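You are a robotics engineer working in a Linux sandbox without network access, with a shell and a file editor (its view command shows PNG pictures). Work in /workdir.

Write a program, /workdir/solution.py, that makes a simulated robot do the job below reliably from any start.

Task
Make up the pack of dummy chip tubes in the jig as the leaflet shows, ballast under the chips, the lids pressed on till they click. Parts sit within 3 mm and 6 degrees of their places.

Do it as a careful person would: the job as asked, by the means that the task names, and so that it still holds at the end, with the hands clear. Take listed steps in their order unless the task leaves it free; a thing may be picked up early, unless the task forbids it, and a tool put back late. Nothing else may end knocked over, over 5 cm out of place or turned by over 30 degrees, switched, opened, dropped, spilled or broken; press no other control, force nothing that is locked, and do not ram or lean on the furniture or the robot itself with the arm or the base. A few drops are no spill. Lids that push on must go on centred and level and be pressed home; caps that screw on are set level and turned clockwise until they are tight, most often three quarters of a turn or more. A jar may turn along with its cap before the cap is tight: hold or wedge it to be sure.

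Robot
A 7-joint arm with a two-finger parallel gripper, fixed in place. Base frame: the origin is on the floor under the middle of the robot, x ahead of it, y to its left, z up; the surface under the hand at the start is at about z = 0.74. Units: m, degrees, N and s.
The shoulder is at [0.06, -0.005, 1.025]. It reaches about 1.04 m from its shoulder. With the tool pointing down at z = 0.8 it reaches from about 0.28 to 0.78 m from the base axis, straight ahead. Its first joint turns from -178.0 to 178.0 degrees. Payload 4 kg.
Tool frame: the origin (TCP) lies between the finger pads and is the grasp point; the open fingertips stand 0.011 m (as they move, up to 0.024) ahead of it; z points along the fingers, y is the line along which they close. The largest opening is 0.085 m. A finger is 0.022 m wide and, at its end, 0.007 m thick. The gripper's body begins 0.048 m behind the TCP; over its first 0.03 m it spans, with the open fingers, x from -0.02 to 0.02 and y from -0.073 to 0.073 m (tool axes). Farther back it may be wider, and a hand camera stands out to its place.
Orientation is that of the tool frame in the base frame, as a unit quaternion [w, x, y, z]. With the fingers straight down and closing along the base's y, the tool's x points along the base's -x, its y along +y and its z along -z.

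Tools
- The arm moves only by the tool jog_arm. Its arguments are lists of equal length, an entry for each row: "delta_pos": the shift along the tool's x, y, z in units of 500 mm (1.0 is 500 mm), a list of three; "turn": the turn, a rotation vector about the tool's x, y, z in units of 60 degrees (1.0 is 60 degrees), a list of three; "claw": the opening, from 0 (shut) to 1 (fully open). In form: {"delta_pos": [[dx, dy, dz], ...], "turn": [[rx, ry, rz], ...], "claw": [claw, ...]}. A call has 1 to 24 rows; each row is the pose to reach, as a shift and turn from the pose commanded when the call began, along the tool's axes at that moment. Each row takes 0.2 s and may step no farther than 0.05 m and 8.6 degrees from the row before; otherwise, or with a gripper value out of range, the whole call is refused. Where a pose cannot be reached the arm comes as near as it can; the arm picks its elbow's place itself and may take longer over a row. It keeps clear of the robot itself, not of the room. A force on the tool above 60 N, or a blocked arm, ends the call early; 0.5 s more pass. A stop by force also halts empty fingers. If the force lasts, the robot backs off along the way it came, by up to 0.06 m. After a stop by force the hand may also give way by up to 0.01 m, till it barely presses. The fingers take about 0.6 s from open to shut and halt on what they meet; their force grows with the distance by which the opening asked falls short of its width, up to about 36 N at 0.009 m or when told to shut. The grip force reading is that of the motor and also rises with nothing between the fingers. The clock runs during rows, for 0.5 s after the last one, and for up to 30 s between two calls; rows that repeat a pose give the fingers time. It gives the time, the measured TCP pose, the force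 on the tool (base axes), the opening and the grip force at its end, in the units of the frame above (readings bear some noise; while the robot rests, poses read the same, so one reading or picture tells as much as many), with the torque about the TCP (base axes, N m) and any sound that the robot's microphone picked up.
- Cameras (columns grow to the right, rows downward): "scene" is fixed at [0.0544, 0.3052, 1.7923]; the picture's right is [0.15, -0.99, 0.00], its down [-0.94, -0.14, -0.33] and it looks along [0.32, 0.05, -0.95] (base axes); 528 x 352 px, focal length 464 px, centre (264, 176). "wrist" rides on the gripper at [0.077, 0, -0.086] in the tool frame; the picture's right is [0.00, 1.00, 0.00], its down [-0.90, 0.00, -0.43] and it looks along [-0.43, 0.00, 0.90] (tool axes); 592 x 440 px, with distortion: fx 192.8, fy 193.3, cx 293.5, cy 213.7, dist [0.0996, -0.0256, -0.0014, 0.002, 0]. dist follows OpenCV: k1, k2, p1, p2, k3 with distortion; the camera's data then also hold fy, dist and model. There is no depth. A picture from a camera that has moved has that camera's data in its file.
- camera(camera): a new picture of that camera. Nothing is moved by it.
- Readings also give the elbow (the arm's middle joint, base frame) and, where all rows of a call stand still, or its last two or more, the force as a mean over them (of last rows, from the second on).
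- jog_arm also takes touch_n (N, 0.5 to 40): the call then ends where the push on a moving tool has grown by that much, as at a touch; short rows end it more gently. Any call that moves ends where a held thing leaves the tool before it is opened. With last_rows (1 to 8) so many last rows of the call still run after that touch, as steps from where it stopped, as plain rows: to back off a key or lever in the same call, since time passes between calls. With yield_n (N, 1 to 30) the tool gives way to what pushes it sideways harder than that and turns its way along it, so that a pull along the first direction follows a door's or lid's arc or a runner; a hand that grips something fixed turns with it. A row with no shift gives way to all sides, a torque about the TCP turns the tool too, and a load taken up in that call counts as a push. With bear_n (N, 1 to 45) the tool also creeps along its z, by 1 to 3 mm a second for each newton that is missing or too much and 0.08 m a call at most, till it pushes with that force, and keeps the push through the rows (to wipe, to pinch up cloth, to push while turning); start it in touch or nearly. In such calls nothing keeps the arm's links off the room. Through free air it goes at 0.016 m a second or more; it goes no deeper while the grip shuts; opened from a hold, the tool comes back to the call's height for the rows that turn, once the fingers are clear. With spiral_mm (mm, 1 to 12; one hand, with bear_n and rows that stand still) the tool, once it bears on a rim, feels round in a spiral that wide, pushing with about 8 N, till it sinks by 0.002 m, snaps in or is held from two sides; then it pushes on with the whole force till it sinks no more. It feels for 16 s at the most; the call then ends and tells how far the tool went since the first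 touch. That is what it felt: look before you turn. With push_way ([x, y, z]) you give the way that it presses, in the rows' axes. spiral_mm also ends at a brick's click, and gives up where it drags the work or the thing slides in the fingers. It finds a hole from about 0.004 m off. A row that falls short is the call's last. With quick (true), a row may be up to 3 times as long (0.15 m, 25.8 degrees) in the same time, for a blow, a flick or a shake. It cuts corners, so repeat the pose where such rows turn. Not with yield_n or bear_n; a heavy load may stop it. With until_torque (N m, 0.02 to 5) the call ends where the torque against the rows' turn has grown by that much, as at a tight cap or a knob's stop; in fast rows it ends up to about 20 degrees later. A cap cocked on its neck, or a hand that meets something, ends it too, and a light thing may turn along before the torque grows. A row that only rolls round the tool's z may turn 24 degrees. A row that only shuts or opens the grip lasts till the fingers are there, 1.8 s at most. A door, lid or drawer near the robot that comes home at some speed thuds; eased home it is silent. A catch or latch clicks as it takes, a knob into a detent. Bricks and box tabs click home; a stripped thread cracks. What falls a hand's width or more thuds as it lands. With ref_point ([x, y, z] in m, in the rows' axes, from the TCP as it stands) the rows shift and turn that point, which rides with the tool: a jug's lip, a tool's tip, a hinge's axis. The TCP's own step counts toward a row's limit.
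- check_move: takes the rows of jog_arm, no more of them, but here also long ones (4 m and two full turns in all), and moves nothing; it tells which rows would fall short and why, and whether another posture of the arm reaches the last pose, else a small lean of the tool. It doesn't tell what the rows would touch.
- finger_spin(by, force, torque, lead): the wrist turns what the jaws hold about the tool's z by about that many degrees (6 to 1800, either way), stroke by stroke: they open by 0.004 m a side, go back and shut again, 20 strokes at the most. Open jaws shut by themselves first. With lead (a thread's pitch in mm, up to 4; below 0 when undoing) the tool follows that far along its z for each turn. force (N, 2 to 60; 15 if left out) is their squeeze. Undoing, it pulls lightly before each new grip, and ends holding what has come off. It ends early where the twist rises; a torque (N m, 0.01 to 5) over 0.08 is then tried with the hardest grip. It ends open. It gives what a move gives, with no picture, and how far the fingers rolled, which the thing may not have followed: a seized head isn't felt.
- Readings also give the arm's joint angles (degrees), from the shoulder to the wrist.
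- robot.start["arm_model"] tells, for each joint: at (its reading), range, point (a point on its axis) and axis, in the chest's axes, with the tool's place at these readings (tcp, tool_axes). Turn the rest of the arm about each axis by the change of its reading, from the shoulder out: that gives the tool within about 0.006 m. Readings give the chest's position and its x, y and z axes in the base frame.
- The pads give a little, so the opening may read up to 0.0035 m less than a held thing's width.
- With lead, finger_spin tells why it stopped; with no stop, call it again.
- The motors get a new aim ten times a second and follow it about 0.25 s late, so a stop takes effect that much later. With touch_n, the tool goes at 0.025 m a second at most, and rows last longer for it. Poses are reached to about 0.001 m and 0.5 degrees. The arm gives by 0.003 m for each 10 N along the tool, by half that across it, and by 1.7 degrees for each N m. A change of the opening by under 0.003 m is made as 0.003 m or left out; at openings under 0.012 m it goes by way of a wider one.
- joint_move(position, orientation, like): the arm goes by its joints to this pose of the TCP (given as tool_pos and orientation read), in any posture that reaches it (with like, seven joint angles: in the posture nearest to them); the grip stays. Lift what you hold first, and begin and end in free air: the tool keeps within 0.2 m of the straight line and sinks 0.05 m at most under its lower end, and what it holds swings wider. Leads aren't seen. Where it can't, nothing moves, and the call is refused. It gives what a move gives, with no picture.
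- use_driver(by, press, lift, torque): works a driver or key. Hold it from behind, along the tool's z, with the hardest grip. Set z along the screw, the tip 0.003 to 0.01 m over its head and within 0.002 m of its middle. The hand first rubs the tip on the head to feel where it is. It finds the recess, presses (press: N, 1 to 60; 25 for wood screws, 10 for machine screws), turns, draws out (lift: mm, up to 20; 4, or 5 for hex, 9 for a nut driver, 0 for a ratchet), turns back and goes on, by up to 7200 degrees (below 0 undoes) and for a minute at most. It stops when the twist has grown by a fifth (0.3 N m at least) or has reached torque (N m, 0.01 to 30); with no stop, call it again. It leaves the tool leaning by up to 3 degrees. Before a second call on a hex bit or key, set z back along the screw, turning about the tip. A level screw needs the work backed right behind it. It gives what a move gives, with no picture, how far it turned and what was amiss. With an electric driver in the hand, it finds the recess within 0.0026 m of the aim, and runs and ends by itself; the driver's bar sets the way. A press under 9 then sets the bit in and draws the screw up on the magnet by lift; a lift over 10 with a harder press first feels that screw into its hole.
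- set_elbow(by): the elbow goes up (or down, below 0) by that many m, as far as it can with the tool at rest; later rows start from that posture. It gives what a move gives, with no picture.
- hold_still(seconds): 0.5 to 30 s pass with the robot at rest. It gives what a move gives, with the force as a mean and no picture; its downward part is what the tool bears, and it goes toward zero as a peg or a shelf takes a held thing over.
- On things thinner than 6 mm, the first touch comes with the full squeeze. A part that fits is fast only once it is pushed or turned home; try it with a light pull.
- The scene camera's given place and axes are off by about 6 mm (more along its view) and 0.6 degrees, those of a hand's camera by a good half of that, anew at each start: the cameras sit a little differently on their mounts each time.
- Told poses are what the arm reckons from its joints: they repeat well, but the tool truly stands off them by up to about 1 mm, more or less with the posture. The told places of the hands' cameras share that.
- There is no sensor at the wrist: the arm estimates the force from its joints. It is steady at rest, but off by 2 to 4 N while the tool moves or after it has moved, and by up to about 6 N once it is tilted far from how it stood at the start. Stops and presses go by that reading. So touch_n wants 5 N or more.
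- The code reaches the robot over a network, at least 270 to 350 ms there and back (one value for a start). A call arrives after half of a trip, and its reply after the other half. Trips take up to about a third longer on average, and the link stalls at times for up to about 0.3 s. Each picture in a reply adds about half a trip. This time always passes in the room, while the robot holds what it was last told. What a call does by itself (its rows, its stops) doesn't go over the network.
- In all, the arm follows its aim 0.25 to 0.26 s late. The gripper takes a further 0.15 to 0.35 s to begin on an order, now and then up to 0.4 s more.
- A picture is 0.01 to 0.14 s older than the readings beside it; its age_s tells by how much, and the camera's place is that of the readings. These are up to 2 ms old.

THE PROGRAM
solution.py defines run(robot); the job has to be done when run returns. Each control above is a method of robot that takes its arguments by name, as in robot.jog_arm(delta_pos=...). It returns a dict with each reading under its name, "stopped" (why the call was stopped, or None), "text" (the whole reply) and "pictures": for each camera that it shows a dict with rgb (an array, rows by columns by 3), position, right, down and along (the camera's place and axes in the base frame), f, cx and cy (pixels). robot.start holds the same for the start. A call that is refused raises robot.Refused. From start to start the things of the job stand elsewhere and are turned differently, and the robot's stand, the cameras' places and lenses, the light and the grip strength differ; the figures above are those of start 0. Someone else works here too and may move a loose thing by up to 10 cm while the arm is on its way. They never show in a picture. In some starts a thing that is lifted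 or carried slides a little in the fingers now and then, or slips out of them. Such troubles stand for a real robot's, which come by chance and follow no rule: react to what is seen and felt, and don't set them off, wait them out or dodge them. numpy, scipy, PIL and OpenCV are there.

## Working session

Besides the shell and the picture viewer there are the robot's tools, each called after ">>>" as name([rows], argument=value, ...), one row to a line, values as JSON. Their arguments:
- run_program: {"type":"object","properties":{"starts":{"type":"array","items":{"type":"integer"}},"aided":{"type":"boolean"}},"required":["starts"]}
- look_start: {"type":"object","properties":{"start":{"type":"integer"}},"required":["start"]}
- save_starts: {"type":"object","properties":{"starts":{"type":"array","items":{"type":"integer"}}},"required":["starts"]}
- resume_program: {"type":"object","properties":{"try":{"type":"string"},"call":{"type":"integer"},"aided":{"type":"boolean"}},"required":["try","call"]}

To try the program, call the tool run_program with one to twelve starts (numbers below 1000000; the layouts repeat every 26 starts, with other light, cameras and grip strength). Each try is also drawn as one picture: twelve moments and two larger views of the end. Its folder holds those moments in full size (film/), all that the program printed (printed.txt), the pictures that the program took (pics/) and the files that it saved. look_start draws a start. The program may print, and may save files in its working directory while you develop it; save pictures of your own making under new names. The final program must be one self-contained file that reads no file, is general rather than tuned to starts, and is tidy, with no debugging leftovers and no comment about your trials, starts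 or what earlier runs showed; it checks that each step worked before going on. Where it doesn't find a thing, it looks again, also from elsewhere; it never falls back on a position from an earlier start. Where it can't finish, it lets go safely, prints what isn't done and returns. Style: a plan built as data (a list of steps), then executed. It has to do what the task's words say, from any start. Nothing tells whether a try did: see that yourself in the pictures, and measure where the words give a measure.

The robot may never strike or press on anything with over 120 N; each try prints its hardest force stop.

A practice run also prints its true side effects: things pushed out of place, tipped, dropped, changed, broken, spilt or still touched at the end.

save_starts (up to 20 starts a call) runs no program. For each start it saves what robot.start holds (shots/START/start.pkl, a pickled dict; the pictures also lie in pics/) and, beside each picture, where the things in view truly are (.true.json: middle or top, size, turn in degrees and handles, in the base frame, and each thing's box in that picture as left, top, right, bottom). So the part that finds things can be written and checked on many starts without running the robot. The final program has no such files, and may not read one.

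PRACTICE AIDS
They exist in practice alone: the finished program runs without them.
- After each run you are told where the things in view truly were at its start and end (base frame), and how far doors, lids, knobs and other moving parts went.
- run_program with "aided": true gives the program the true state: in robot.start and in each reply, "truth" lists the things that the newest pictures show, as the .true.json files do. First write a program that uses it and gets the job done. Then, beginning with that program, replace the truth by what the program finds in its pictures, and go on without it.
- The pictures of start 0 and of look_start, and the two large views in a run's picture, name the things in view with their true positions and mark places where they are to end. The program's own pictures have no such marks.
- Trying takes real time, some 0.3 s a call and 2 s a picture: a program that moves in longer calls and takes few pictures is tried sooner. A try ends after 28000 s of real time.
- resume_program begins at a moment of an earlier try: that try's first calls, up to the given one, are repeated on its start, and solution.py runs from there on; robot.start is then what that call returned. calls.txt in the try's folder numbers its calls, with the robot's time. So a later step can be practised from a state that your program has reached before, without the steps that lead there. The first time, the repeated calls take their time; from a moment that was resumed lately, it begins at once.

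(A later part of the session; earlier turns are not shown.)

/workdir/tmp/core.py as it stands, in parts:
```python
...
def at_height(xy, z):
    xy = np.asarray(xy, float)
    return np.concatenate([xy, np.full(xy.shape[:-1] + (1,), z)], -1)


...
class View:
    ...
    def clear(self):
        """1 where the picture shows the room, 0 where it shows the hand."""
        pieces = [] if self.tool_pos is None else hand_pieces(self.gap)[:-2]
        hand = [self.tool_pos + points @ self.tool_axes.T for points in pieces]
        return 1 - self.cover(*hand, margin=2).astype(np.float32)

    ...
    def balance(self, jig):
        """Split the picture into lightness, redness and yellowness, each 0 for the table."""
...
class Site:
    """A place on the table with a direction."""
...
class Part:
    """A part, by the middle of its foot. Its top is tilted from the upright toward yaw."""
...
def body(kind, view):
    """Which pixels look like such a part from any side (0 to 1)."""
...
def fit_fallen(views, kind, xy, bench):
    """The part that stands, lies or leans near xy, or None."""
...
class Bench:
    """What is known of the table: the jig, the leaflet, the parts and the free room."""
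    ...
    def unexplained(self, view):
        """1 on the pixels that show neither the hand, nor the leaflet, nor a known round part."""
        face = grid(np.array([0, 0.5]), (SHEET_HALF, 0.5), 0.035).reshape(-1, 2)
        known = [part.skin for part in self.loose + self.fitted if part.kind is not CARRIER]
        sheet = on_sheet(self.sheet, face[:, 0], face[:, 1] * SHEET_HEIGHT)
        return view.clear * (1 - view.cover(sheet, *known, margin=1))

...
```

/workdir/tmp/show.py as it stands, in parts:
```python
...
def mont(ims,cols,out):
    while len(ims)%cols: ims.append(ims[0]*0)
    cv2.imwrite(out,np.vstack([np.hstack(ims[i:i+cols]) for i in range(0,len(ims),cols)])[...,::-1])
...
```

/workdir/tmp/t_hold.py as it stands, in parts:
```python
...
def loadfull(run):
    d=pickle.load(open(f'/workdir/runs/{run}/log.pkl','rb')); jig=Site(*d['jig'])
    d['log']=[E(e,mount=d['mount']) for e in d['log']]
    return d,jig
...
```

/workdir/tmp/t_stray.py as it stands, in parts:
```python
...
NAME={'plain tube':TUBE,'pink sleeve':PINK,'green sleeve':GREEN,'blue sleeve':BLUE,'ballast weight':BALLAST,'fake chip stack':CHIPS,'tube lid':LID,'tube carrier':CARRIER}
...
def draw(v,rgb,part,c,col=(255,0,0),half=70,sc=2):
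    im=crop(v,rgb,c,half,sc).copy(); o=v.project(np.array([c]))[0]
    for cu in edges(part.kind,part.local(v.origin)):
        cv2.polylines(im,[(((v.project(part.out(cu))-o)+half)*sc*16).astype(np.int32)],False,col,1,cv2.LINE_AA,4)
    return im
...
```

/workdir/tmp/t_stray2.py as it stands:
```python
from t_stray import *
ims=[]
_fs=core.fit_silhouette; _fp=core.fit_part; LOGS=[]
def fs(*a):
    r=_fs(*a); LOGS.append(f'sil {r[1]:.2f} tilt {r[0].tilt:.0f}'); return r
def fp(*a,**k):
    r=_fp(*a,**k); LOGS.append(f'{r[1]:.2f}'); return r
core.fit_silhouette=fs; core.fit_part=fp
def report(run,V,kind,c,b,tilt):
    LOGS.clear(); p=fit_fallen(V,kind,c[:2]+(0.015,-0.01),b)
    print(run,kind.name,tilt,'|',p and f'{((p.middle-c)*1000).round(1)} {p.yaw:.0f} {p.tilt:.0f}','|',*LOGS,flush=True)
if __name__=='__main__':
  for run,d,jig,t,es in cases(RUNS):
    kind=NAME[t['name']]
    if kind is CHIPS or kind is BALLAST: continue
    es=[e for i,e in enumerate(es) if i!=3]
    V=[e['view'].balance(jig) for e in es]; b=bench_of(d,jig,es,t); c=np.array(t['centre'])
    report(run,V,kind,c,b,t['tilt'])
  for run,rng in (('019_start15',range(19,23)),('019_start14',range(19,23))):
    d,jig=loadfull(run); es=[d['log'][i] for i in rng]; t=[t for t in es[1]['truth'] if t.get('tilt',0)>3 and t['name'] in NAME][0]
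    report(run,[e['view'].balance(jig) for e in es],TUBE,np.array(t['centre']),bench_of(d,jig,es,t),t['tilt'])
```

>>> run_program(starts=[0,1,3,7], aided=true)

```text
start 0: the program ran to its end; ended at 1258 s after 535 calls; force stops 0; side effects: none; picture: runs/022_start0/film.png
truly, at the start (base frame, m): plain tube middle [0.233, 0.667, 0.787], turned 154.0 degrees; pink sleeve middle [0.19, 0.388, 0.774], turned 117.0 degrees; ballast weight middle [0.597, 0.308, 0.765], turned 108.0 degrees; fake chip stack middle [0.412, 0.3, 0.758], turned 131.0 degrees; plain tube middle [0.437, 0.474, 0.787], turned 173.0 degrees; green sleeve middle [0.199, 0.539, 0.774], turned -156.0 degrees; ballast weight middle [0.675, 0.088, 0.765], turned 56.0 degrees; fake chip stack middle [0.632, 0.187, 0.758], turned 93.0 degrees; plain tube middle [0.242, 0.464, 0.787], turned -124.0 degrees; blue sleeve middle [0.291, 0.366, 0.774], turned -95.0 degrees; ballast weight middle [0.458, 0.25, 0.765], turned 138.0 degrees; fake chip stack middle [0.593, 0.069, 0.758], turned -115.0 degrees; tube carrier middle [0.409, 0.167, 0.754], turned 150.0 degrees; tube lid middle [0.668, -0.034, 0.748], turned -162.0 degrees; tube lid middle [0.82, 0.219, 0.748], turned -61.0 degrees; tube lid middle [0.742, 0.134, 0.748], turned -154.0 degrees
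truly, at the end (base frame, m): plain tube middle [0.502, 0.299, 0.795], turned 175.0 degrees; pink sleeve middle [0.397, 0.404, 0.791], turned 158.0 degrees; ballast weight middle [0.597, 0.308, 0.765], turned 108.0 degrees; fake chip stack middle [0.412, 0.3, 0.758], turned 131.0 degrees; plain tube middle [0.397, 0.404, 0.795], turned -125.0 degrees; green sleeve middle [0.304, 0.312, 0.774], turned 146.0 degrees; ballast weight middle [0.675, 0.088, 0.765], turned 56.0 degrees; fake chip stack middle [0.632, 0.187, 0.758], turned 93.0 degrees; plain tube middle [0.449, 0.351, 0.795], turned -82.0 degrees; blue sleeve middle [0.284, 0.366, 0.774], turned -79.0 degrees; ballast weight middle [0.458, 0.25, 0.765], turned 138.0 degrees; fake chip stack middle [0.593, 0.069, 0.758], turned -115.0 degrees; tube carrier middle [0.409, 0.167, 0.754], turned 150.0 degrees; tube lid middle [0.668, -0.034, 0.748], turned -162.0 degrees; tube lid middle [0.82, 0.219, 0.748], turned -61.0 degrees; tube lid middle [0.742, 0.134, 0.748], turned -154.0 degrees
tube (right): FORCED over the jig
tube (right): the tube slipped out of the fingers
green sleeve (middle): FORCED at the lift
green sleeve (middle): the fingers missed the green sleeve
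green sleeve (middle): the fingers missed the green sleeve
green sleeve (middle): the fingers missed the green sleeve
green sleeve (middle): the fingers missed the green sleeve
green sleeve (middle): the arm fell short
green sleeve (middle): the arm fell short
Stopped: the green sleeve (middle) failed time after time. Not done: green sleeve (middle), blue sleeve (right), ballast (left), ballast (middle), ballast (right), chip stack (left), chip stack (middle), chip stack (right), carrier (middle), lid (left), lid (middle), lid (right).

start 1: the program ran to its end; ended at 3958 s after 1525 calls; force stops 0; side effects: none; picture: runs/022_start1/film.png
truly, at the start (base frame, m): plain tube middle [0.643, 0.492, 0.787], turned 16.0 degrees; pink sleeve middle [0.584, 0.584, 0.774], turned -66.0 degrees; ballast weight middle [0.462, -0.214, 0.765], turned -158.0 degrees; fake chip stack middle [0.406, 0.018, 0.758], turned 71.0 degrees; plain tube middle [0.488, 0.364, 0.787], turned 12.0 degrees; green sleeve middle [0.511, 0.451, 0.774], turned 15.0 degrees; ballast weight middle [0.58, -0.026, 0.765], turned -47.0 degrees; fake chip stack middle [0.643, 0.092, 0.758], turned 54.0 degrees; plain tube middle [0.631, 0.331, 0.787], turned 135.0 degrees; blue sleeve middle [0.437, 0.546, 0.774], turned -5.0 degrees; ballast weight middle [0.63, 0.205, 0.765], turned 13.0 degrees; fake chip stack middle [0.4, -0.111, 0.758], turned -136.0 degrees; tube carrier middle [0.473, 0.208, 0.754], turned 78.0 degrees; tube lid middle [0.386, -0.192, 0.748], turned -9.0 degrees; tube lid middle [0.609, -0.097, 0.748], turned 91.0 degrees; tube lid middle [0.757, -0.233, 0.748], turned 74.0 degrees
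truly, at the end (base frame, m): plain tube middle [0.567, 0.181, 0.795], turned 34.0 degrees; pink sleeve middle [0.584, 0.584, 0.774], turned -66.0 degrees; ballast weight middle [0.462, -0.214, 0.765], turned -158.0 degrees; fake chip stack middle [0.406, 0.018, 0.758], turned 71.0 degrees; plain tube middle [0.43, 0.399, 0.787], turned 17.0 degrees; green sleeve middle [0.511, 0.451, 0.774], turned 15.0 degrees; ballast weight middle [0.58, -0.026, 0.765], turned -47.0 degrees; fake chip stack middle [0.643, 0.092, 0.758], turned 54.0 degrees; plain tube middle [0.567, 0.255, 0.795], turned 168.0 degrees; blue sleeve middle [0.437, 0.546, 0.774], turned -5.0 degrees; ballast weight middle [0.63, 0.205, 0.765], turned 13.0 degrees; fake chip stack middle [0.4, -0.111, 0.758], turned -136.0 degrees; tube carrier middle [0.473, 0.208, 0.754], turned 78.0 degrees; tube lid middle [0.386, -0.192, 0.748], turned -9.0 degrees; tube lid middle [0.609, -0.097, 0.748], turned 91.0 degrees; tube lid middle [0.757, -0.233, 0.748], turned 74.0 degrees
tube (left): the tube has moved in the fingers
tube (middle): FORCED at the lift
tube (middle): stopped in row 5: the held thing left the tool; the commanded pose is now the measured one
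tube (middle): the tube is not where it was
tube (right): no tube was found that the hand can take
tube (right): no tube was found that the hand can take
tube (right): no tube was found that the hand can take
tube (right): no tube was found that the hand can take
tube (right): no tube was found that the hand can take
tube (right): no tube was found that the hand can take
tube (right): no tube was found that the hand can take
Stopped: the tube (right) failed time after time. Not done: tube (right), pink sleeve (left), green sleeve (middle), blue sleeve (right), ballast (left), ballast (middle), ballast (right), chip stack (left), chip stack (middle), chip stack (right), carrier (middle), lid (left), lid (middle), lid (right).

start 3: the program ran to its end; ended at 700 s after 324 calls; force stops 0; side effects: none; picture: runs/022_start3/film.png
truly, at the start (base frame, m): plain tube middle [0.591, 0.409, 0.787], turned -166.0 degrees; pink sleeve middle [0.695, 0.457, 0.774], turned 5.0 degrees; ballast weight middle [0.706, -0.005, 0.765], turned -96.0 degrees; fake chip stack middle [0.735, 0.153, 0.758], turned 163.0 degrees; plain tube middle [0.651, 0.331, 0.787], turned -3.0 degrees; green sleeve middle [0.735, 0.305, 0.774], turned 136.0 degrees; ballast weight middle [0.507, 0.328, 0.765], turned 94.0 degrees; fake chip stack middle [0.758, -0.173, 0.758], turned -120.0 degrees; plain tube middle [0.829, 0.53, 0.787], turned -163.0 degrees; blue sleeve middle [0.58, 0.49, 0.774], turned 15.0 degrees; ballast weight middle [0.537, -0.155, 0.765], turned 75.0 degrees; fake chip stack middle [0.669, -0.218, 0.758], turned 159.0 degrees; tube carrier middle [0.575, 0.206, 0.754], turned -89.0 degrees; tube lid middle [0.739, 0.076, 0.748], turned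 163.0 degrees; tube lid middle [0.617, -0.062, 0.748], turned -129.0 degrees; tube lid middle [0.553, 0.026, 0.748], turned 161.0 degrees
truly, at the end (base frame, m): plain tube middle [0.667, 0.254, 0.795], turned -141.0 degrees; pink sleeve middle [0.667, 0.255, 0.791], turned 33.0 degrees; ballast weight middle [0.706, -0.005, 0.765], turned -96.0 degrees; fake chip stack middle [0.735, 0.153, 0.758], turned 163.0 degrees; plain tube middle [0.667, 0.18, 0.795], turned 20.0 degrees; green sleeve middle [0.483, 0.238, 0.774], turned 155.0 degrees; ballast weight middle [0.507, 0.328, 0.765], turned 94.0 degrees; fake chip stack middle [0.758, -0.173, 0.758], turned -120.0 degrees; plain tube middle [0.668, 0.106, 0.795], turned -135.0 degrees; blue sleeve middle [0.58, 0.49, 0.774], turned 15.0 degrees; ballast weight middle [0.537, -0.155, 0.765], turned 75.0 degrees; fake chip stack middle [0.669, -0.218, 0.758], turned 159.0 degrees; tube carrier middle [0.575, 0.206, 0.754], turned -89.0 degrees; tube lid middle [0.739, 0.076, 0.748], turned 163.0 degrees; tube lid middle [0.617, -0.062, 0.748], turned -129.0 degrees; tube lid middle [0.553, 0.026, 0.748], turned 161.0 degrees
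tube (right): FORCED at the lift
tube (right): the tube (right) does not go into its place
green sleeve (middle): FORCED at the lift
green sleeve (middle): the arm fell short
green sleeve (middle): the arm fell short
green sleeve (middle): the arm fell short
green sleeve (middle): the arm fell short
green sleeve (middle): the arm fell short
green sleeve (middle): the arm fell short
Stopped: the green sleeve (middle) failed time after time. Not done: green sleeve (middle), blue sleeve (right), ballast (left), ballast (middle), ballast (right), chip stack (left), chip stack (middle), chip stack (right), carrier (middle), lid (left), lid (middle), lid (right).

start 7: the program ran to its end; ended at 4291 s after 1659 calls; force stops 0; side effects: none; picture: runs/022_start7/film.png
truly, at the start (base frame, m): plain tube middle [0.585, 0.528, 0.787], turned 1.0 degrees; pink sleeve middle [0.71, 0.21, 0.774], turned -158.0 degrees; ballast weight middle [0.64, -0.187, 0.765], turned -73.0 degrees; fake chip stack middle [0.713, 0.125, 0.758], turned 160.0 degrees; plain tube middle [0.726, 0.46, 0.787], turned 133.0 degrees; green sleeve middle [0.646, 0.354, 0.774], turned -174.0 degrees; ballast weight middle [0.711, 0.041, 0.765], turned -10.0 degrees; fake chip stack middle [0.718, -0.11, 0.758], turned -144.0 degrees; plain tube middle [0.457, 0.241, 0.787], turned 12.0 degrees; blue sleeve middle [0.451, 0.415, 0.774], turned 83.0 degrees; ballast weight middle [0.514, 0.007, 0.765], turned -121.0 degrees; fake chip stack middle [0.789, -0.133, 0.758], turned -101.0 degrees; tube carrier middle [0.545, 0.296, 0.754], turned -89.0 degrees; tube lid middle [0.501, -0.085, 0.748], turned -86.0 degrees; tube lid middle [0.523, -0.25, 0.748], turned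 -9.0 degrees; tube lid middle [0.586, -0.068, 0.748], turned 93.0 degrees
truly, at the end (base frame, m): plain tube middle [0.617, 0.254, 0.795], turned 20.0 degrees; pink sleeve middle [0.711, 0.211, 0.774], turned -159.0 degrees; ballast weight middle [0.64, -0.187, 0.765], turned -73.0 degrees; fake chip stack middle [0.713, 0.125, 0.758], turned 160.0 degrees; plain tube middle [0.617, 0.18, 0.795], turned -162.0 degrees; green sleeve middle [0.646, 0.354, 0.774], turned -174.0 degrees; ballast weight middle [0.711, 0.041, 0.765], turned -10.0 degrees; fake chip stack middle [0.718, -0.11, 0.758], turned -144.0 degrees; plain tube middle [0.45, 0.235, 0.787], turned 11.0 degrees; blue sleeve middle [0.451, 0.415, 0.774], turned 83.0 degrees; ballast weight middle [0.514, 0.007, 0.765], turned -121.0 degrees; fake chip stack middle [0.789, -0.133, 0.758], turned -101.0 degrees; tube carrier middle [0.545, 0.296, 0.754], turned -89.0 degrees; tube lid middle [0.501, -0.085, 0.748], turned -86.0 degrees; tube lid middle [0.523, -0.25, 0.748], turned -9.0 degrees; tube lid middle [0.586, -0.068, 0.748], turned 93.0 degrees
tube (left): FORCED at the lift
tube (middle): FORCED over the jig
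tube (right): no tube was found that the hand can take
tube (right): no tube was found that the hand can take
tube (right): no tube was found that the hand can take
tube (right): no tube was found that the hand can take
tube (right): no tube was found that the hand can take
tube (right): no tube was found that the hand can take
tube (right): no tube was found that the hand can take
Stopped: the tube (right) failed time after time. Not done: tube (right), pink sleeve (left), green sleeve (middle), blue sleeve (right), ballast (left), ballast (middle), ballast (right), chip stack (left), chip stack (middle), chip stack (right), carrier (middle), lid (left), lid (middle), lid (right).
```

```bash
cd /workdir; n() { grep -av ' pic ' runs/$1/notes.txt | grep -av 'fitted\|entry\|down True\| hold \| tube \[' | cut -c1-190 | sed -n "$2"; }; n 022_start0 '1,200p' | awk '/FORCED/{f=1} f' | head -64; echo; n 022_start3 '1,200p' | awk '/FORCED/{f=1} f' | head -40
```

```text
t216 MISHAP FORCED over the jig
t268 survey 13 14
t338 held 2.9439 0.3178 0.0445 11.0
t338 set_down [0.5494 0.1953] 0.0 -105.7009 58.8484 8.5582
t361 see tube 0.3887 [ 0.     -0.0011  0.    ]
t370 held 0.609 0.3298 0.0445 10.6
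t378 STOP/HEARD stopped in row 7: the held thing left the tool; the commande thud [0.5569 0.2438 0.955 ] [0.5029 0.2991 0.881 ] 0.0407
t380 MISHAP the tube slipped out of the fingers
t431 survey 13 14
t497 held 2.8036 0.2612 0.0452 13.6
t497 set_down [0.5494 0.1953] 0.0 -20.088 56.9855 9.6006
t519 see tube 0.3982 [ 0.     -0.0005  0.    ]
t528 held 0.8148 0.3488 0.0448 13.4
t545 down False [ 0.2709 -0.3739 -0.1982] [-2.3, -0.2, 6.9]
t558 see pink sleeve 0.4534 [ 0.0003 -0.0005  0.    ]
t558 grasp pink sleeve [0.1902 0.3871] 0.0 pose 30.063 0.0 -0.0 lean 0 0.051 0.008 0.069 18.1994
t568 held 0.3197 0.5094 0.0505 8.2
t601 see green sleeve 0.4732 [ 0.0005 -0.0005  0.    ]
t601 grasp green sleeve [0.1997 0.538 ] 0.0 pose 30.0684 -0.0 -0.0 lean 0 0.051 0.008 0.069 18.1993
t610 held 0.0817 0.4812 0.0498 8.3
t617 MISHAP FORCED at the lift
t671 survey 12 12
t689 examine green sleeve [0.2014 0.5471] (array([0.2017, 0.547 , 0.774 ]), 180, 180.0)
t714 examine green sleeve [0.2017 0.547 ] (array([0.2016, 0.5471, 0.774 ]), 180, 180.0)
t728 grasp green sleeve [0.2016 0.5471] 180.0 pose 30.2304 0.0 -0.0 lean -180.0 0.051 0.008 0.077 3.7977
t738 held 0.2198 0.425 0.0547 26.5
t741 MISHAP the fingers missed the green sleeve
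t793 survey 12 12
t812 examine green sleeve [0.1999 0.5467] (array([0.2001, 0.5467, 0.774 ]), 180, 180.0)
t835 examine green sleeve [0.2001 0.5467] (array([0.2   , 0.5468, 0.774 ]), 180, 180.0)
t850 grasp green sleeve [0.2    0.5468] 180.0 pose 30.0902 0.0 -0.0 lean -180.0 0.051 0.008 0.077 3.7991
t861 held 0.3473 0.4354 0.0547 25.3
t863 MISHAP the fingers missed the green sleeve
t916 survey 12 12
t933 examine green sleeve [0.1992 0.5463] (array([0.199 , 0.5464, 0.774 ]), 180, 180.0)
t957 examine green sleeve [0.199  0.5464] (array([0.1993, 0.5465, 0.774 ]), 180, 180.0)
t972 grasp green sleeve [0.1993 0.5465] 180.0 pose 30.036 0.0 -0.0 lean -180.0 0.051 0.008 0.077 3.7996
t983 held 2.7401 0.3797 0.0543 21.6
t985 MISHAP the fingers missed the green sleeve
t1038 survey 12 12
t1056 examine green sleeve [0.1972 0.5461] (array([0.1974, 0.5461, 0.774 ]), 180, 180.0)
t1080 examine green sleeve [0.1974 0.5461] (array([0.1979, 0.5463, 0.774 ]), 180, 180.0)
t1094 grasp green sleeve [0.1979 0.5463] 180.0 pose 29.9148 0.0 -0.0 lean -180.0 0.051 0.008 0.077 3.7991
t1104 held 0.2719 0.448 0.0543 23.6
t1107 MISHAP the fingers missed the green sleeve
t1159 survey 12 12
t1177 examine green sleeve [0.1961 0.546 ] (array([0.1963, 0.5458, 0.774 ]), 180, 180.0)
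t1201 examine green sleeve [0.1963 0.5458] (array([0.1975, 0.546 , 0.7719]), -37, 178.3)
t1215 grasp green sleeve [0.1975 0.546 ] 178.3222 pose 42.9462 -0.0 -0.8388 lean -178.5469 0.017 0.008 0.077 3.5028
t1223 held 1.893 0.5163 0.0479 2.5
t1223 set_down [0.1958 0.5488] 90 41.0076 -88.5469 None
t1229 STOP/HEARD   [0.1953 0.5454 0.8025] [0.1912 0.556  0.9448] 0.0479
t1229 MISHAP the arm fell short
t1231 STOP/HEARD   [0.1912 0.556  0.9448] [0.1909 0.5567 0.969 ] 0.0479
t1235 set_down [0.1958 0.5488] 90 41.0076 -88.5469 None
t1239 STOP/HEARD   [0.4073 0.1898 1.1006] [0.3238 0.3356 1.0517] 0.0479
t1239 MISHAP the arm fell short
t1239 set_down [0.1958 0.5488] 90 41.0076 -88.5469 None
t1242 STOP/HEARD   [0.3238 0.3356 1.0517] [0.3236 0.3376 1.0517] 0.0479
t1253 STOP/HEARD stopped in row 23: the held thing left the tool; the command  [0.3236 0.3376 1.0517] [0.3238 0.339  0.8277] 0.0479

t205 MISHAP FORCED at the lift
t257 survey 14 14
t288 see tube 0.4042 [ 0.0004 -0.0007  0.    ]
t297 held 0.1974 0.4087 0.0452 12.0
t344 MISHAP the tube (right) does not go into its place
t344 set_down [0.607  0.3803] 0.0 30.0624 0.0 18.1994
t361 see tube 0.404 [0.0011 0.0045 0.    ]
t370 held 0.7856 0.4163 0.0452 12.6
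t386 down False [ 0.4979 -0.4388  0.6018] [-3.1, -1.4, 7.9]
t400 see pink sleeve 0.4284 [-0.0009 -0.0004  0.    ]
t400 grasp pink sleeve [0.6936 0.4564] 0.0 pose 30.1448 20.0 -0.0 lean 20 0.051 0.008 0.069 12.1986
t409 held 0.0882 0.4421 0.0495 6.4
t409 set_down [0.607  0.3803] 0.0 30.325 20.0 12.1967
t426 see pink sleeve 0.4744 [0.0003 0.0019 0.    ]
t426 grasp pink sleeve [0.6072 0.3822] 0.0 pose 29.885 -0.0 -0.0 lean 0 0.051 0.008 0.069 18.1988
t435 held 0.0213 0.4846 0.0495 5.8
t454 down False [ 0.1292 -0.0425 -0.2964] [-3.9, -0.8, 6.1]
t474 see green sleeve 0.4476 [-0.0008 -0.0003  0.    ]
t474 grasp green sleeve [0.7333 0.3056] 0.0 pose 20.0516 10.0 -0.0 lean 10 0.051 0.008 0.069 13.1005
t483 held 0.5946 0.5432 0.0499 9.4
t483 set_down [0.607  0.3803] 0.0 20.1139 10.0 13.1011
t500 see green sleeve 0.4806 [0.0008 0.0016 0.    ]
t500 grasp green sleeve [0.6078 0.3819] 0.0 pose 29.9257 -0.0 -0.0 lean 0 0.051 0.008 0.069 18.1993
t510 held 0.4471 0.4227 0.0499 9.3
t516 MISHAP FORCED at the lift
t567 survey 12 12
t585 examine green sleeve [0.6078 0.3866] (array([0.6074, 0.3864, 0.774 ]), 180, 180.0)
t608 examine green sleeve [0.6074 0.3864] (array([0.6074, 0.3865, 0.774 ]), 180, 180.0)
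t621 grasp green sleeve [0.6074 0.3865] 180.0 pose 27.5278 0.0 -0.0 lean -180.0 0.051 0.008 0.077 3.7753
t632 held 3.0517 0.4521 0.053 20.9
t632 set_down [0.607  0.3803] 90 129.9234 -90.0 None
t636 STOP/HEARD   [0.6073 0.3878 0.7726] [0.6122 0.3876 0.9081] 0.053
t636 MISHAP the arm fell short
t637 STOP/HEARD   [0.6122 0.3876 0.9081] [0.6109 0.387  0.9157] 0.0526
t642 set_down [0.607  0.3803] 90 129.9234 -90.0 None
t646 STOP/HEARD   [0.4079 0.1894 1.1003] [0.4881 0.2563 1.0589] 0.0526
t646 MISHAP the arm fell short
t647 STOP/HEARD   [0.4881 0.2563 1.0589] [0.4877 0.2565 1.0623] 0.0526
t650 set_down [0.607  0.3803] 90 129.9234 -90.0 None
t654 STOP/HEARD   [0.4073 0.1898 1.0999] [0.4872 0.2562 1.0582] 0.0526
```

```bash
cd /workdir && n() { grep -av ' pic ' runs/$1/notes.txt | grep -av 'fitted\|entry\|down True\| hold \| tube \[' | cut -c1-190 | sed -n "$2"; }; n 022_start1 '1,200p' | awk '/FORCED/{f=1} f' | head -36; echo; n 022_start7 '1,200p' | awk '/FORCED/{f=1} f' | head -36
```

```text
t188 MISHAP FORCED at the lift
t241 survey 15 15
t275 see tube 0.4496 [-0.0008 -0.0008  0.    ]
t284 held 0.1071 0.5307 0.0446 11.5
t284 set_down [0.5868 0.3998] 0.0 30.3785 20.0 12.1962
t286 STOP/HEARD stopped in row 5: the held thing left the tool; the commande  [0.6421 0.4873 0.8277] [0.642  0.4871 0.9327] 0.0418
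t286 MISHAP stopped in row 5: the held thing left the tool; the commanded pose is now the measured one
t286 set_down [0.5868 0.3998] 0.0 30.3785 20.0 12.1962
t302 see tube 0.0972 [ 0.0028 -0.0085  0.    ]
t302 MISHAP the tube is not where it was
t355 survey 15 15
t543 survey 15 15
t723 survey 15 15
t880 see tube 0.4815 [ 0.0003 -0.0003  0.    ]
t889 held 0.3538 0.5195 0.0443 11.4
t889 set_down [0.5868 0.3998] 0.0 30.3944 20.0 12.1961
t907 see tube 0.3934 [0.0008 0.     0.    ]
t915 held 0.7207 0.3854 0.0443 12.5
t932 down False [ 0.5189 -0.1197  0.0009] [-1.9, -3.5, 8.5]
t940 MISHAP no tube was found that the hand can take
t990 survey 14 14
t1097 STOP/HEARD   [0.3679 0.3449 0.8874] [0.2747 0.0024 0.8889] 0.0626
t1165 survey 14 14
t1323 survey 14 14
t1390 STOP/HEARD   [0.2195 0.1333 0.96  ] [0.1426 0.0885 0.9594] 0.0626
t1436 MISHAP no tube was found that the hand can take
t1498 survey 14 14
t1650 survey 14 14
t1813 survey 14 14
t1924 MISHAP no tube was found that the hand can take
t1986 survey 14 14
t2153 survey 14 14
t2314 survey 14 14
t2428 MISHAP no tube was found that the hand can take
t2489 survey 14 14
t2569 STOP/HEARD   [0.3672 0.3452 0.8883] [0.2745 0.0023 0.8889] 0.0626

t108 MISHAP FORCED at the lift
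t160 survey 16 16
t318 survey 16 16
t486 survey 16 16
t618 see tube 0.4421 [-0.0003 -0.0008  0.    ]
t626 held 0.1466 0.4533 0.0451 11.7
t626 set_down [0.5168 0.4807] 0.0 30.4043 20.0 12.196
t644 see tube 0.4196 [ 0.0008 -0.0005  0.    ]
t653 held 0.3899 0.3952 0.0451 12.6
t669 down False [ 0.8433 -0.2405  0.099 ] [-1.2, -1.2, 7.5]
t681 see tube 0.4484 [-0.0005 -0.0005  0.    ]
t690 held 0.2537 0.4863 0.0451 12.8
t690 set_down [0.5168 0.4807] 0.0 30.5378 30.0 11.1946
t708 see tube 0.4331 [ 0.0005 -0.0003  0.    ]
t717 held 0.5299 0.3812 0.0451 12.0
t724 MISHAP FORCED over the jig
t775 survey 14 15
t850 STOP/HEARD   [0.2698 0.1951 0.8875] [0.2565 0.098  0.8877] 0.0637
t933 survey 14 15
t1094 survey 14 15
t1246 held 0.3633 0.4763 0.0443 10.2
t1246 set_down [0.4964 0.1207] 0.0 -31.2916 43.3512 10.852
t1265 see tube 0.4384 [-0.0006  0.0001  0.    ]
t1273 held 0.5787 0.3438 0.0451 10.1
t1289 down False [ 0.5699 -0.4735 -0.2005] [-3.7, -2.1, 7.0]
t1297 MISHAP no tube was found that the hand can take
t1347 survey 14 14
t1421 STOP/HEARD   [0.27   0.1939 0.8886] [0.2561 0.0877 0.8889] 0.0637
t1510 survey 14 14
t1668 survey 14 14
t1778 MISHAP no tube was found that the hand can take
t1839 survey 14 14
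t1916 STOP/HEARD   [0.2742 0.1902 0.8874] [0.2589 0.0838 0.8883] 0.0637
t2005 survey 14 14
t2171 survey 14 14
t2283 MISHAP no tube was found that the hand can take
```

```bash
cd /workdir && for r in 022_start0 022_start1 022_start3 022_start7; do echo $r; grep -a 'examine tube\|grasp tube' runs/$r/notes.txt | cut -c1-170 | head -14; done
cat > tmp/t_ex.py <<'E'
from t_stray2 import *
def exams(run):
    d,jig=loadfull(run); L=d['log']; i=0
    while i<len(L):
        if L[i]['tag']!='examine': i+=1; continue
        j=i
        while j<len(L) and j<i+4 and L[j]['tag']=='examine' and (L[j]['about'][1]==L[i]['about'][1]).all(): j+=1
        es=L[i:j]; kind=KINDS[es[0]['about'][0]]; xy=es[0]['about'][1]
        b=Bench(jig,Site(*d['sheet'])); b.loose,b.fitted=[[Part(KINDS[q[0]],*q[1:]) for q in l] for l in es[0]['bench']]
        T=[t for e in es for t in e['truth'] if NAME.get(t['name']) is kind and np.hypot(*(t['centre'][:2]-xy))<0.07]
        T.sort(key=lambda t:np.hypot(*(t['centre'][:2]-xy)))
        yield i,es,kind,xy,b,jig,(T[0] if T else None)
        i=j
def sheet(run,idx,masks=True):
    ims=[]
    for i,es,kind,xy,b,jig,t in exams(run):
        if i not in idx: continue
        V=[e['view'].balance(jig) for e in es]; c=np.array(t['centre']) if t else at_height(xy,0.77)
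        LOGS.clear(); p=fit_fallen(V,kind,xy,b); r,_=_fs(V,kind,xy,b)
        print(run,i,kind.name,t and (t['centre'],t['tilt']),'|',p and f'{((p.middle-c)*1000).round(1)} {p.yaw:.0f} {p.tilt:.0f}','|',*LOGS,flush=True)
        for v,e in zip(V,es):
            ims.append(draw(v,e['rgb'],p or r,c,half=90,sc=1))
            m=(np.dstack([body(kind,v)*b.unexplained(v)]*3)*255).astype(np.uint8); ims.append(draw(v,m,r,c,half=90,sc=1))
        while len(ims)%8: ims.append(ims[0]*0)
    return ims
if __name__=='__main__':
    for run in sys.argv[1:]:
        seen=set()
        for i,es,kind,xy,b,jig,t in exams(run):
            key=t and (tuple(t['centre']),t['tilt'])
            if t and key not in seen: print(run,i,kind.name,key)
            seen.add(key)
E
cd tmp; python3 t_ex.py 022_start0 022_start1 022_start3 022_start7
```

```text
022_start0
t96 grasp tube [0.437  0.4729] 0.0 pose 30.0309 0.0 -0.0 lean 0 0.073 0.008 0.063 18.1997
t134 grasp tube [0.2419 0.4632] 0.0 pose 30.027 -0.0 -0.0 lean 0 0.073 0.008 0.063 18.1997
t173 grasp tube [0.2335 0.6662] 0.0 pose 30.1753 10.0 -0.0 lean 10 0.073 0.008 0.063 13.1982
t198 grasp tube [0.2097 0.6481] 0.0 pose 29.9717 0.0 -0.0 lean 0 0.073 0.008 0.063 18.1997
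t291 examine tube [0.5098 0.2236] (array([0.5075, 0.2321, 0.7785]), -84, 93.6)
t313 examine tube [0.5075 0.2321] (array([0.5076, 0.2321, 0.7788]), -83, 93.8)
t328 grasp tube [0.5076 0.2321] 93.8484 pose -104.5611 -35.0 -0.0 lean 58.8484 0.073 0.008 0.071 10.7116
t361 grasp tube [0.5494 0.1942] 0.0 pose 30.0988 0.0 -0.0 lean 0 0.073 0.008 0.063 18.199
t453 examine tube [0.5579 0.2038] (array([0.544 , 0.2067, 0.7656]), -7, 93.4)
t474 examine tube [0.544  0.2067] (array([0.5445, 0.2069, 0.7655]), -7, 92.0)
t487 grasp tube [0.5445 0.2069] 91.9554 pose -19.6895 -34.3935 12.1408 lean 56.9855 0.073 0.008 0.071 5.0408
t519 grasp tube [0.5494 0.1948] 0.0 pose 30.0494 0.0 -0.0 lean 0 0.073 0.008 0.063 18.1995
022_start1
t93 grasp tube [0.4876 0.3627] 0.0 pose 30.0493 0.0 -0.0 lean 0 0.073 0.008 0.063 18.1995
t135 grasp tube [0.6303 0.3295] 0.0 pose 30.1496 0.0 -0.0 lean 0 0.073 0.008 0.063 18.1985
t173 grasp tube [0.4272 0.3992] 0.0 pose 30.0748 0.0 -0.0 lean 0 0.073 0.008 0.063 18.1993
t261 examine tube [0.4293 0.4005] (array([0.3718, 0.4036, 0.8703]), 0, 121.4)
t275 grasp tube [0.6429 0.4915] 0.0 pose 30.182 20.0 -0.0 lean 20 0.073 0.008 0.063 12.1982
t375 examine tube [0.6446 0.4921] (array([0.6431, 0.4922, 0.7875]), 0, 0.0)
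t396 examine tube [0.4288 0.4007] None
t421 examine tube [ 0.3705 -0.232 ] None
t446 examine tube [0.4268 0.3999] None
t470 examine tube [ 0.4624 -0.3801] None
t491 examine tube [ 0.2944 -0.264 ] None
t569 examine tube [0.4303 0.3997] None
t589 examine tube [0.6449 0.4918] (array([0.643 , 0.4923, 0.7875]), 0, 0.0)
t612 examine tube [0.2469 0.532 ] None
022_start3
t90 grasp tube [0.5899 0.4092] 0.0 pose 30.0107 -0.0 -0.0 lean 0 0.073 0.008 0.063 18.1999
t125 grasp tube [0.6501 0.3306] 0.0 pose 40.0183 0.0 -0.0 lean 0 0.073 0.008 0.063 18.0998
t162 grasp tube [0.8266 0.5299] 0.0 pose 10.0908 50.0 -0.0 lean 50 0.073 0.008 0.063 9.0009
t190 grasp tube [0.6083 0.3819] 0.0 pose 29.9483 -0.0 -0.0 lean 0 0.073 0.008 0.063 18.1995
t276 examine tube [0.6058 0.3798] (array([0.605 , 0.3797, 0.7875]), 0, 0.0)
t288 grasp tube [0.6054 0.379 ] 0.0 pose 30.0624 0.0 -0.0 lean 0 0.073 0.008 0.063 18.1994
t361 grasp tube [0.608  0.3849] 0.0 pose 29.7392 0.0 -0.0 lean 0 0.073 0.008 0.063 18.1974
022_start7
t92 grasp tube [0.4557 0.2408] 0.0 pose 30.0647 -0.0 -0.0 lean 0 0.073 0.008 0.063 18.1994
t182 examine tube [0.4496 0.2361] None
t204 examine tube [0.3365 0.2409] None
t224 examine tube [0.4525 0.2408] None
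t249 examine tube [ 0.2959 -0.319 ] None
t274 examine tube [0.3607 0.3929] None
t344 examine tube [0.4496 0.2359] None
t367 examine tube [0.4525 0.2408] None
t390 examine tube [0.793  0.6844] None
t413 examine tube [0.2966 0.357 ] None
t440 examine tube [ 0.7998 -0.3676] None
t512 examine tube [0.4496 0.2359] None
t535 examine tube [0.3363 0.0689] None
t555 examine tube [0.4525 0.2408] None
022_start0 48 tube ((0.508, 0.233, 0.778), 94)
022_start0 74 tube ((0.545, 0.207, 0.764), 92)
022_start0 111 green sleeve ((0.201, 0.548, 0.774), 0)
022_start0 134 green sleeve ((0.2, 0.547, 0.774), 0)
022_start0 157 green sleeve ((0.199, 0.547, 0.774), 0)
022_start0 180 green sleeve ((0.198, 0.547, 0.774), 0)
022_start0 203 green sleeve ((0.196, 0.547, 0.774), 0)
022_start1 44 tube ((0.43, 0.399, 0.787), 0)
022_start1 65 tube ((0.644, 0.492, 0.787), 0)
022_start3 48 tube ((0.607, 0.379, 0.787), 0)
022_start3 94 green sleeve ((0.608, 0.386, 0.774), 0)
022_start7 34 tube ((0.45, 0.235, 0.787), 0)
022_start7 144 tube ((0.649, 0.189, 0.799), 44)
```

```bash
cd /workdir/tmp && cat > t_one.py <<'E'
from t_ex import *
ims=sheet('022_start1',[44,65])+sheet('022_start7',[34,144])+sheet('022_start3',[48,94])+sheet('022_start0',[111])
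mont(ims,8,'a.png')
E
python3 t_one.py
```

```text
Traceback (most recent call last):
  File "/workdir/tmp/t_one.py", line 2, in <module>
    ims=sheet('022_start1',[44,65])+sheet('022_start7',[34,144])+sheet('022_start3',[48,94])+sheet('022_start0',[111])
        ~~~~~^^^^^^^^^^^^^^^^^^^^^^
  File "/workdir/tmp/t_ex.py", line 19, in sheet
    LOGS.clear(); p=fit_fallen(V,kind,xy,b); r,_=_fs(V,kind,xy,b)
                                                 ^^^
NameError: name '_fs' is not defined. Did you mean: 'fs'?
```

View /workdir/tmp/a.png

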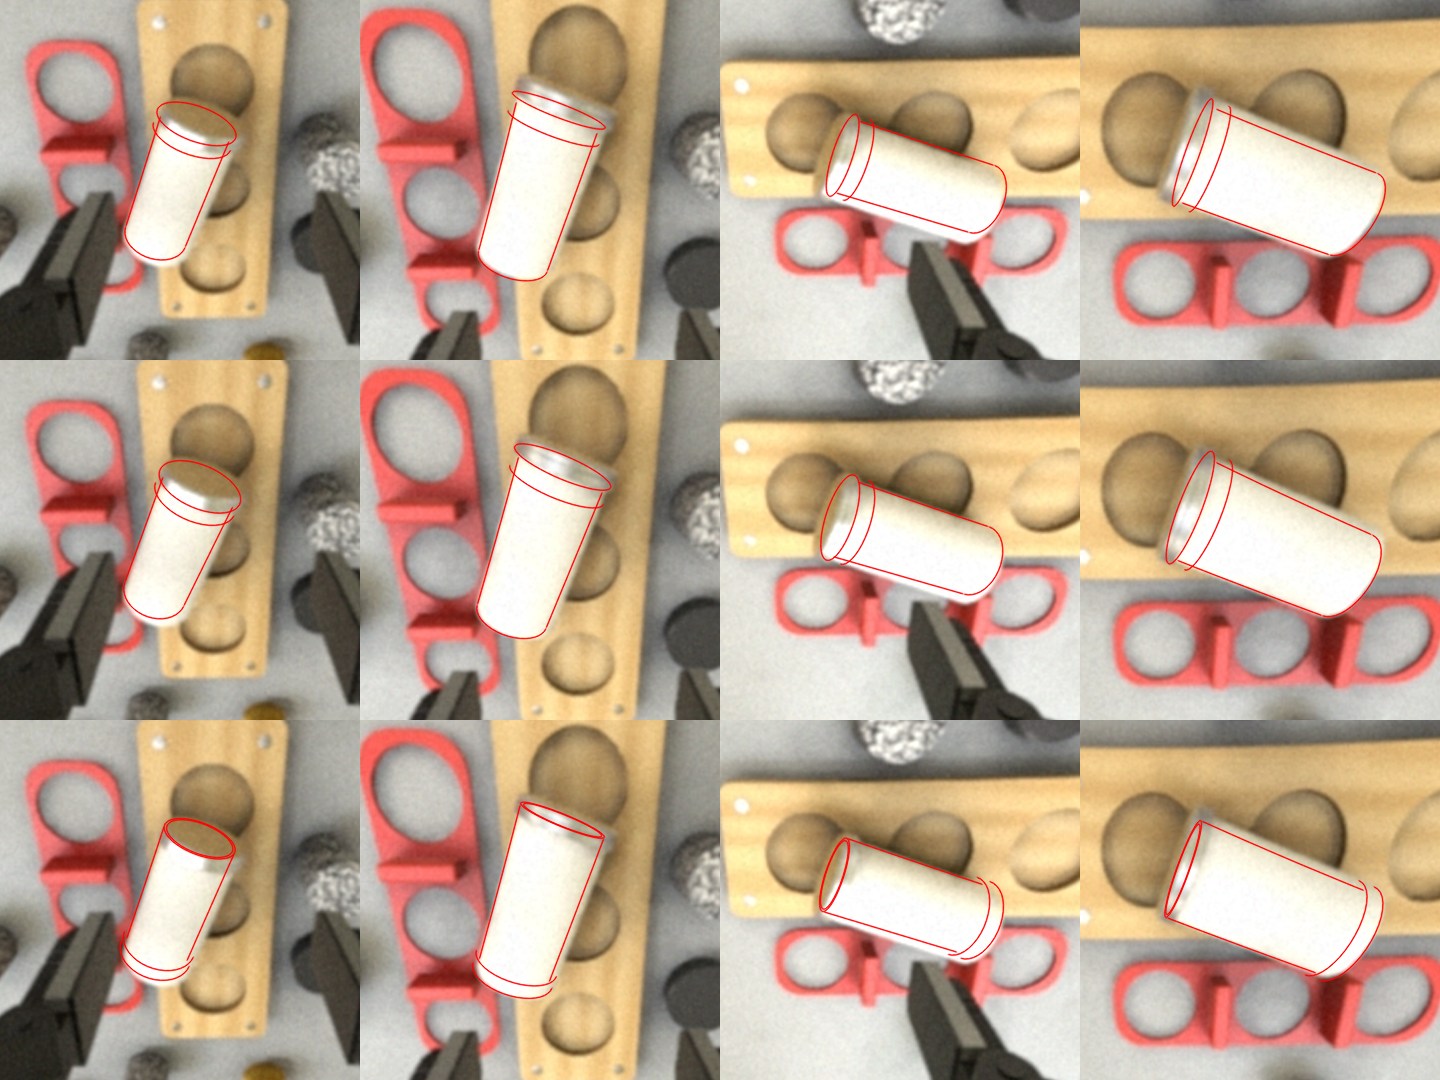

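```bash
cd /workdir/tmp && sed -i 's/_fs(V,kind,xy,b)/fit_silhouette(V,kind,xy,b)/' t_ex.py && python3 t_one.py
```

```text
022_start1 44 tube ([0.43, 0.399, 0.787], 0) | [-58.2   4.6  83.3] -0 121 | sil 0.73 tilt 68 0.12 0.14 0.18 0.31 0.08
022_start1 65 tube ([0.644, 0.492, 0.787], 0) | [-0.9  0.2  0.5] 0 0 | sil 0.83 tilt 2 0.41 0.41 0.26 0.29 0.37
022_start7 34 tube ([0.45, 0.235, 0.787], 0) | None | sil 0.69 tilt 42 0.09 0.08 0.08 0.08 0.07
022_start7 144 tube ([0.649, 0.189, 0.799], 44) | [-1.1  0.6  0.8] 16 44 | sil 0.86 tilt 46 0.42 0.42 0.33 0.35 0.15
022_start3 48 tube ([0.607, 0.379, 0.787], 0) | [-2.   0.7  0.5] 0 0 | sil 0.77 tilt 3 0.40 0.40 0.23 0.27 0.40
022_start3 94 green sleeve ([0.608, 0.386, 0.774], 0) | [-0.6  0.4  0. ] 180 180 | sil 0.85 tilt 0 0.47 0.47 0.44 0.47 0.46
022_start0 111 green sleeve ([0.201, 0.548, 0.774], 0) | [ 0.7 -1.   0. ] 180 180 | sil 0.86 tilt 0 0.47 0.47 0.44 0.46 0.42
```

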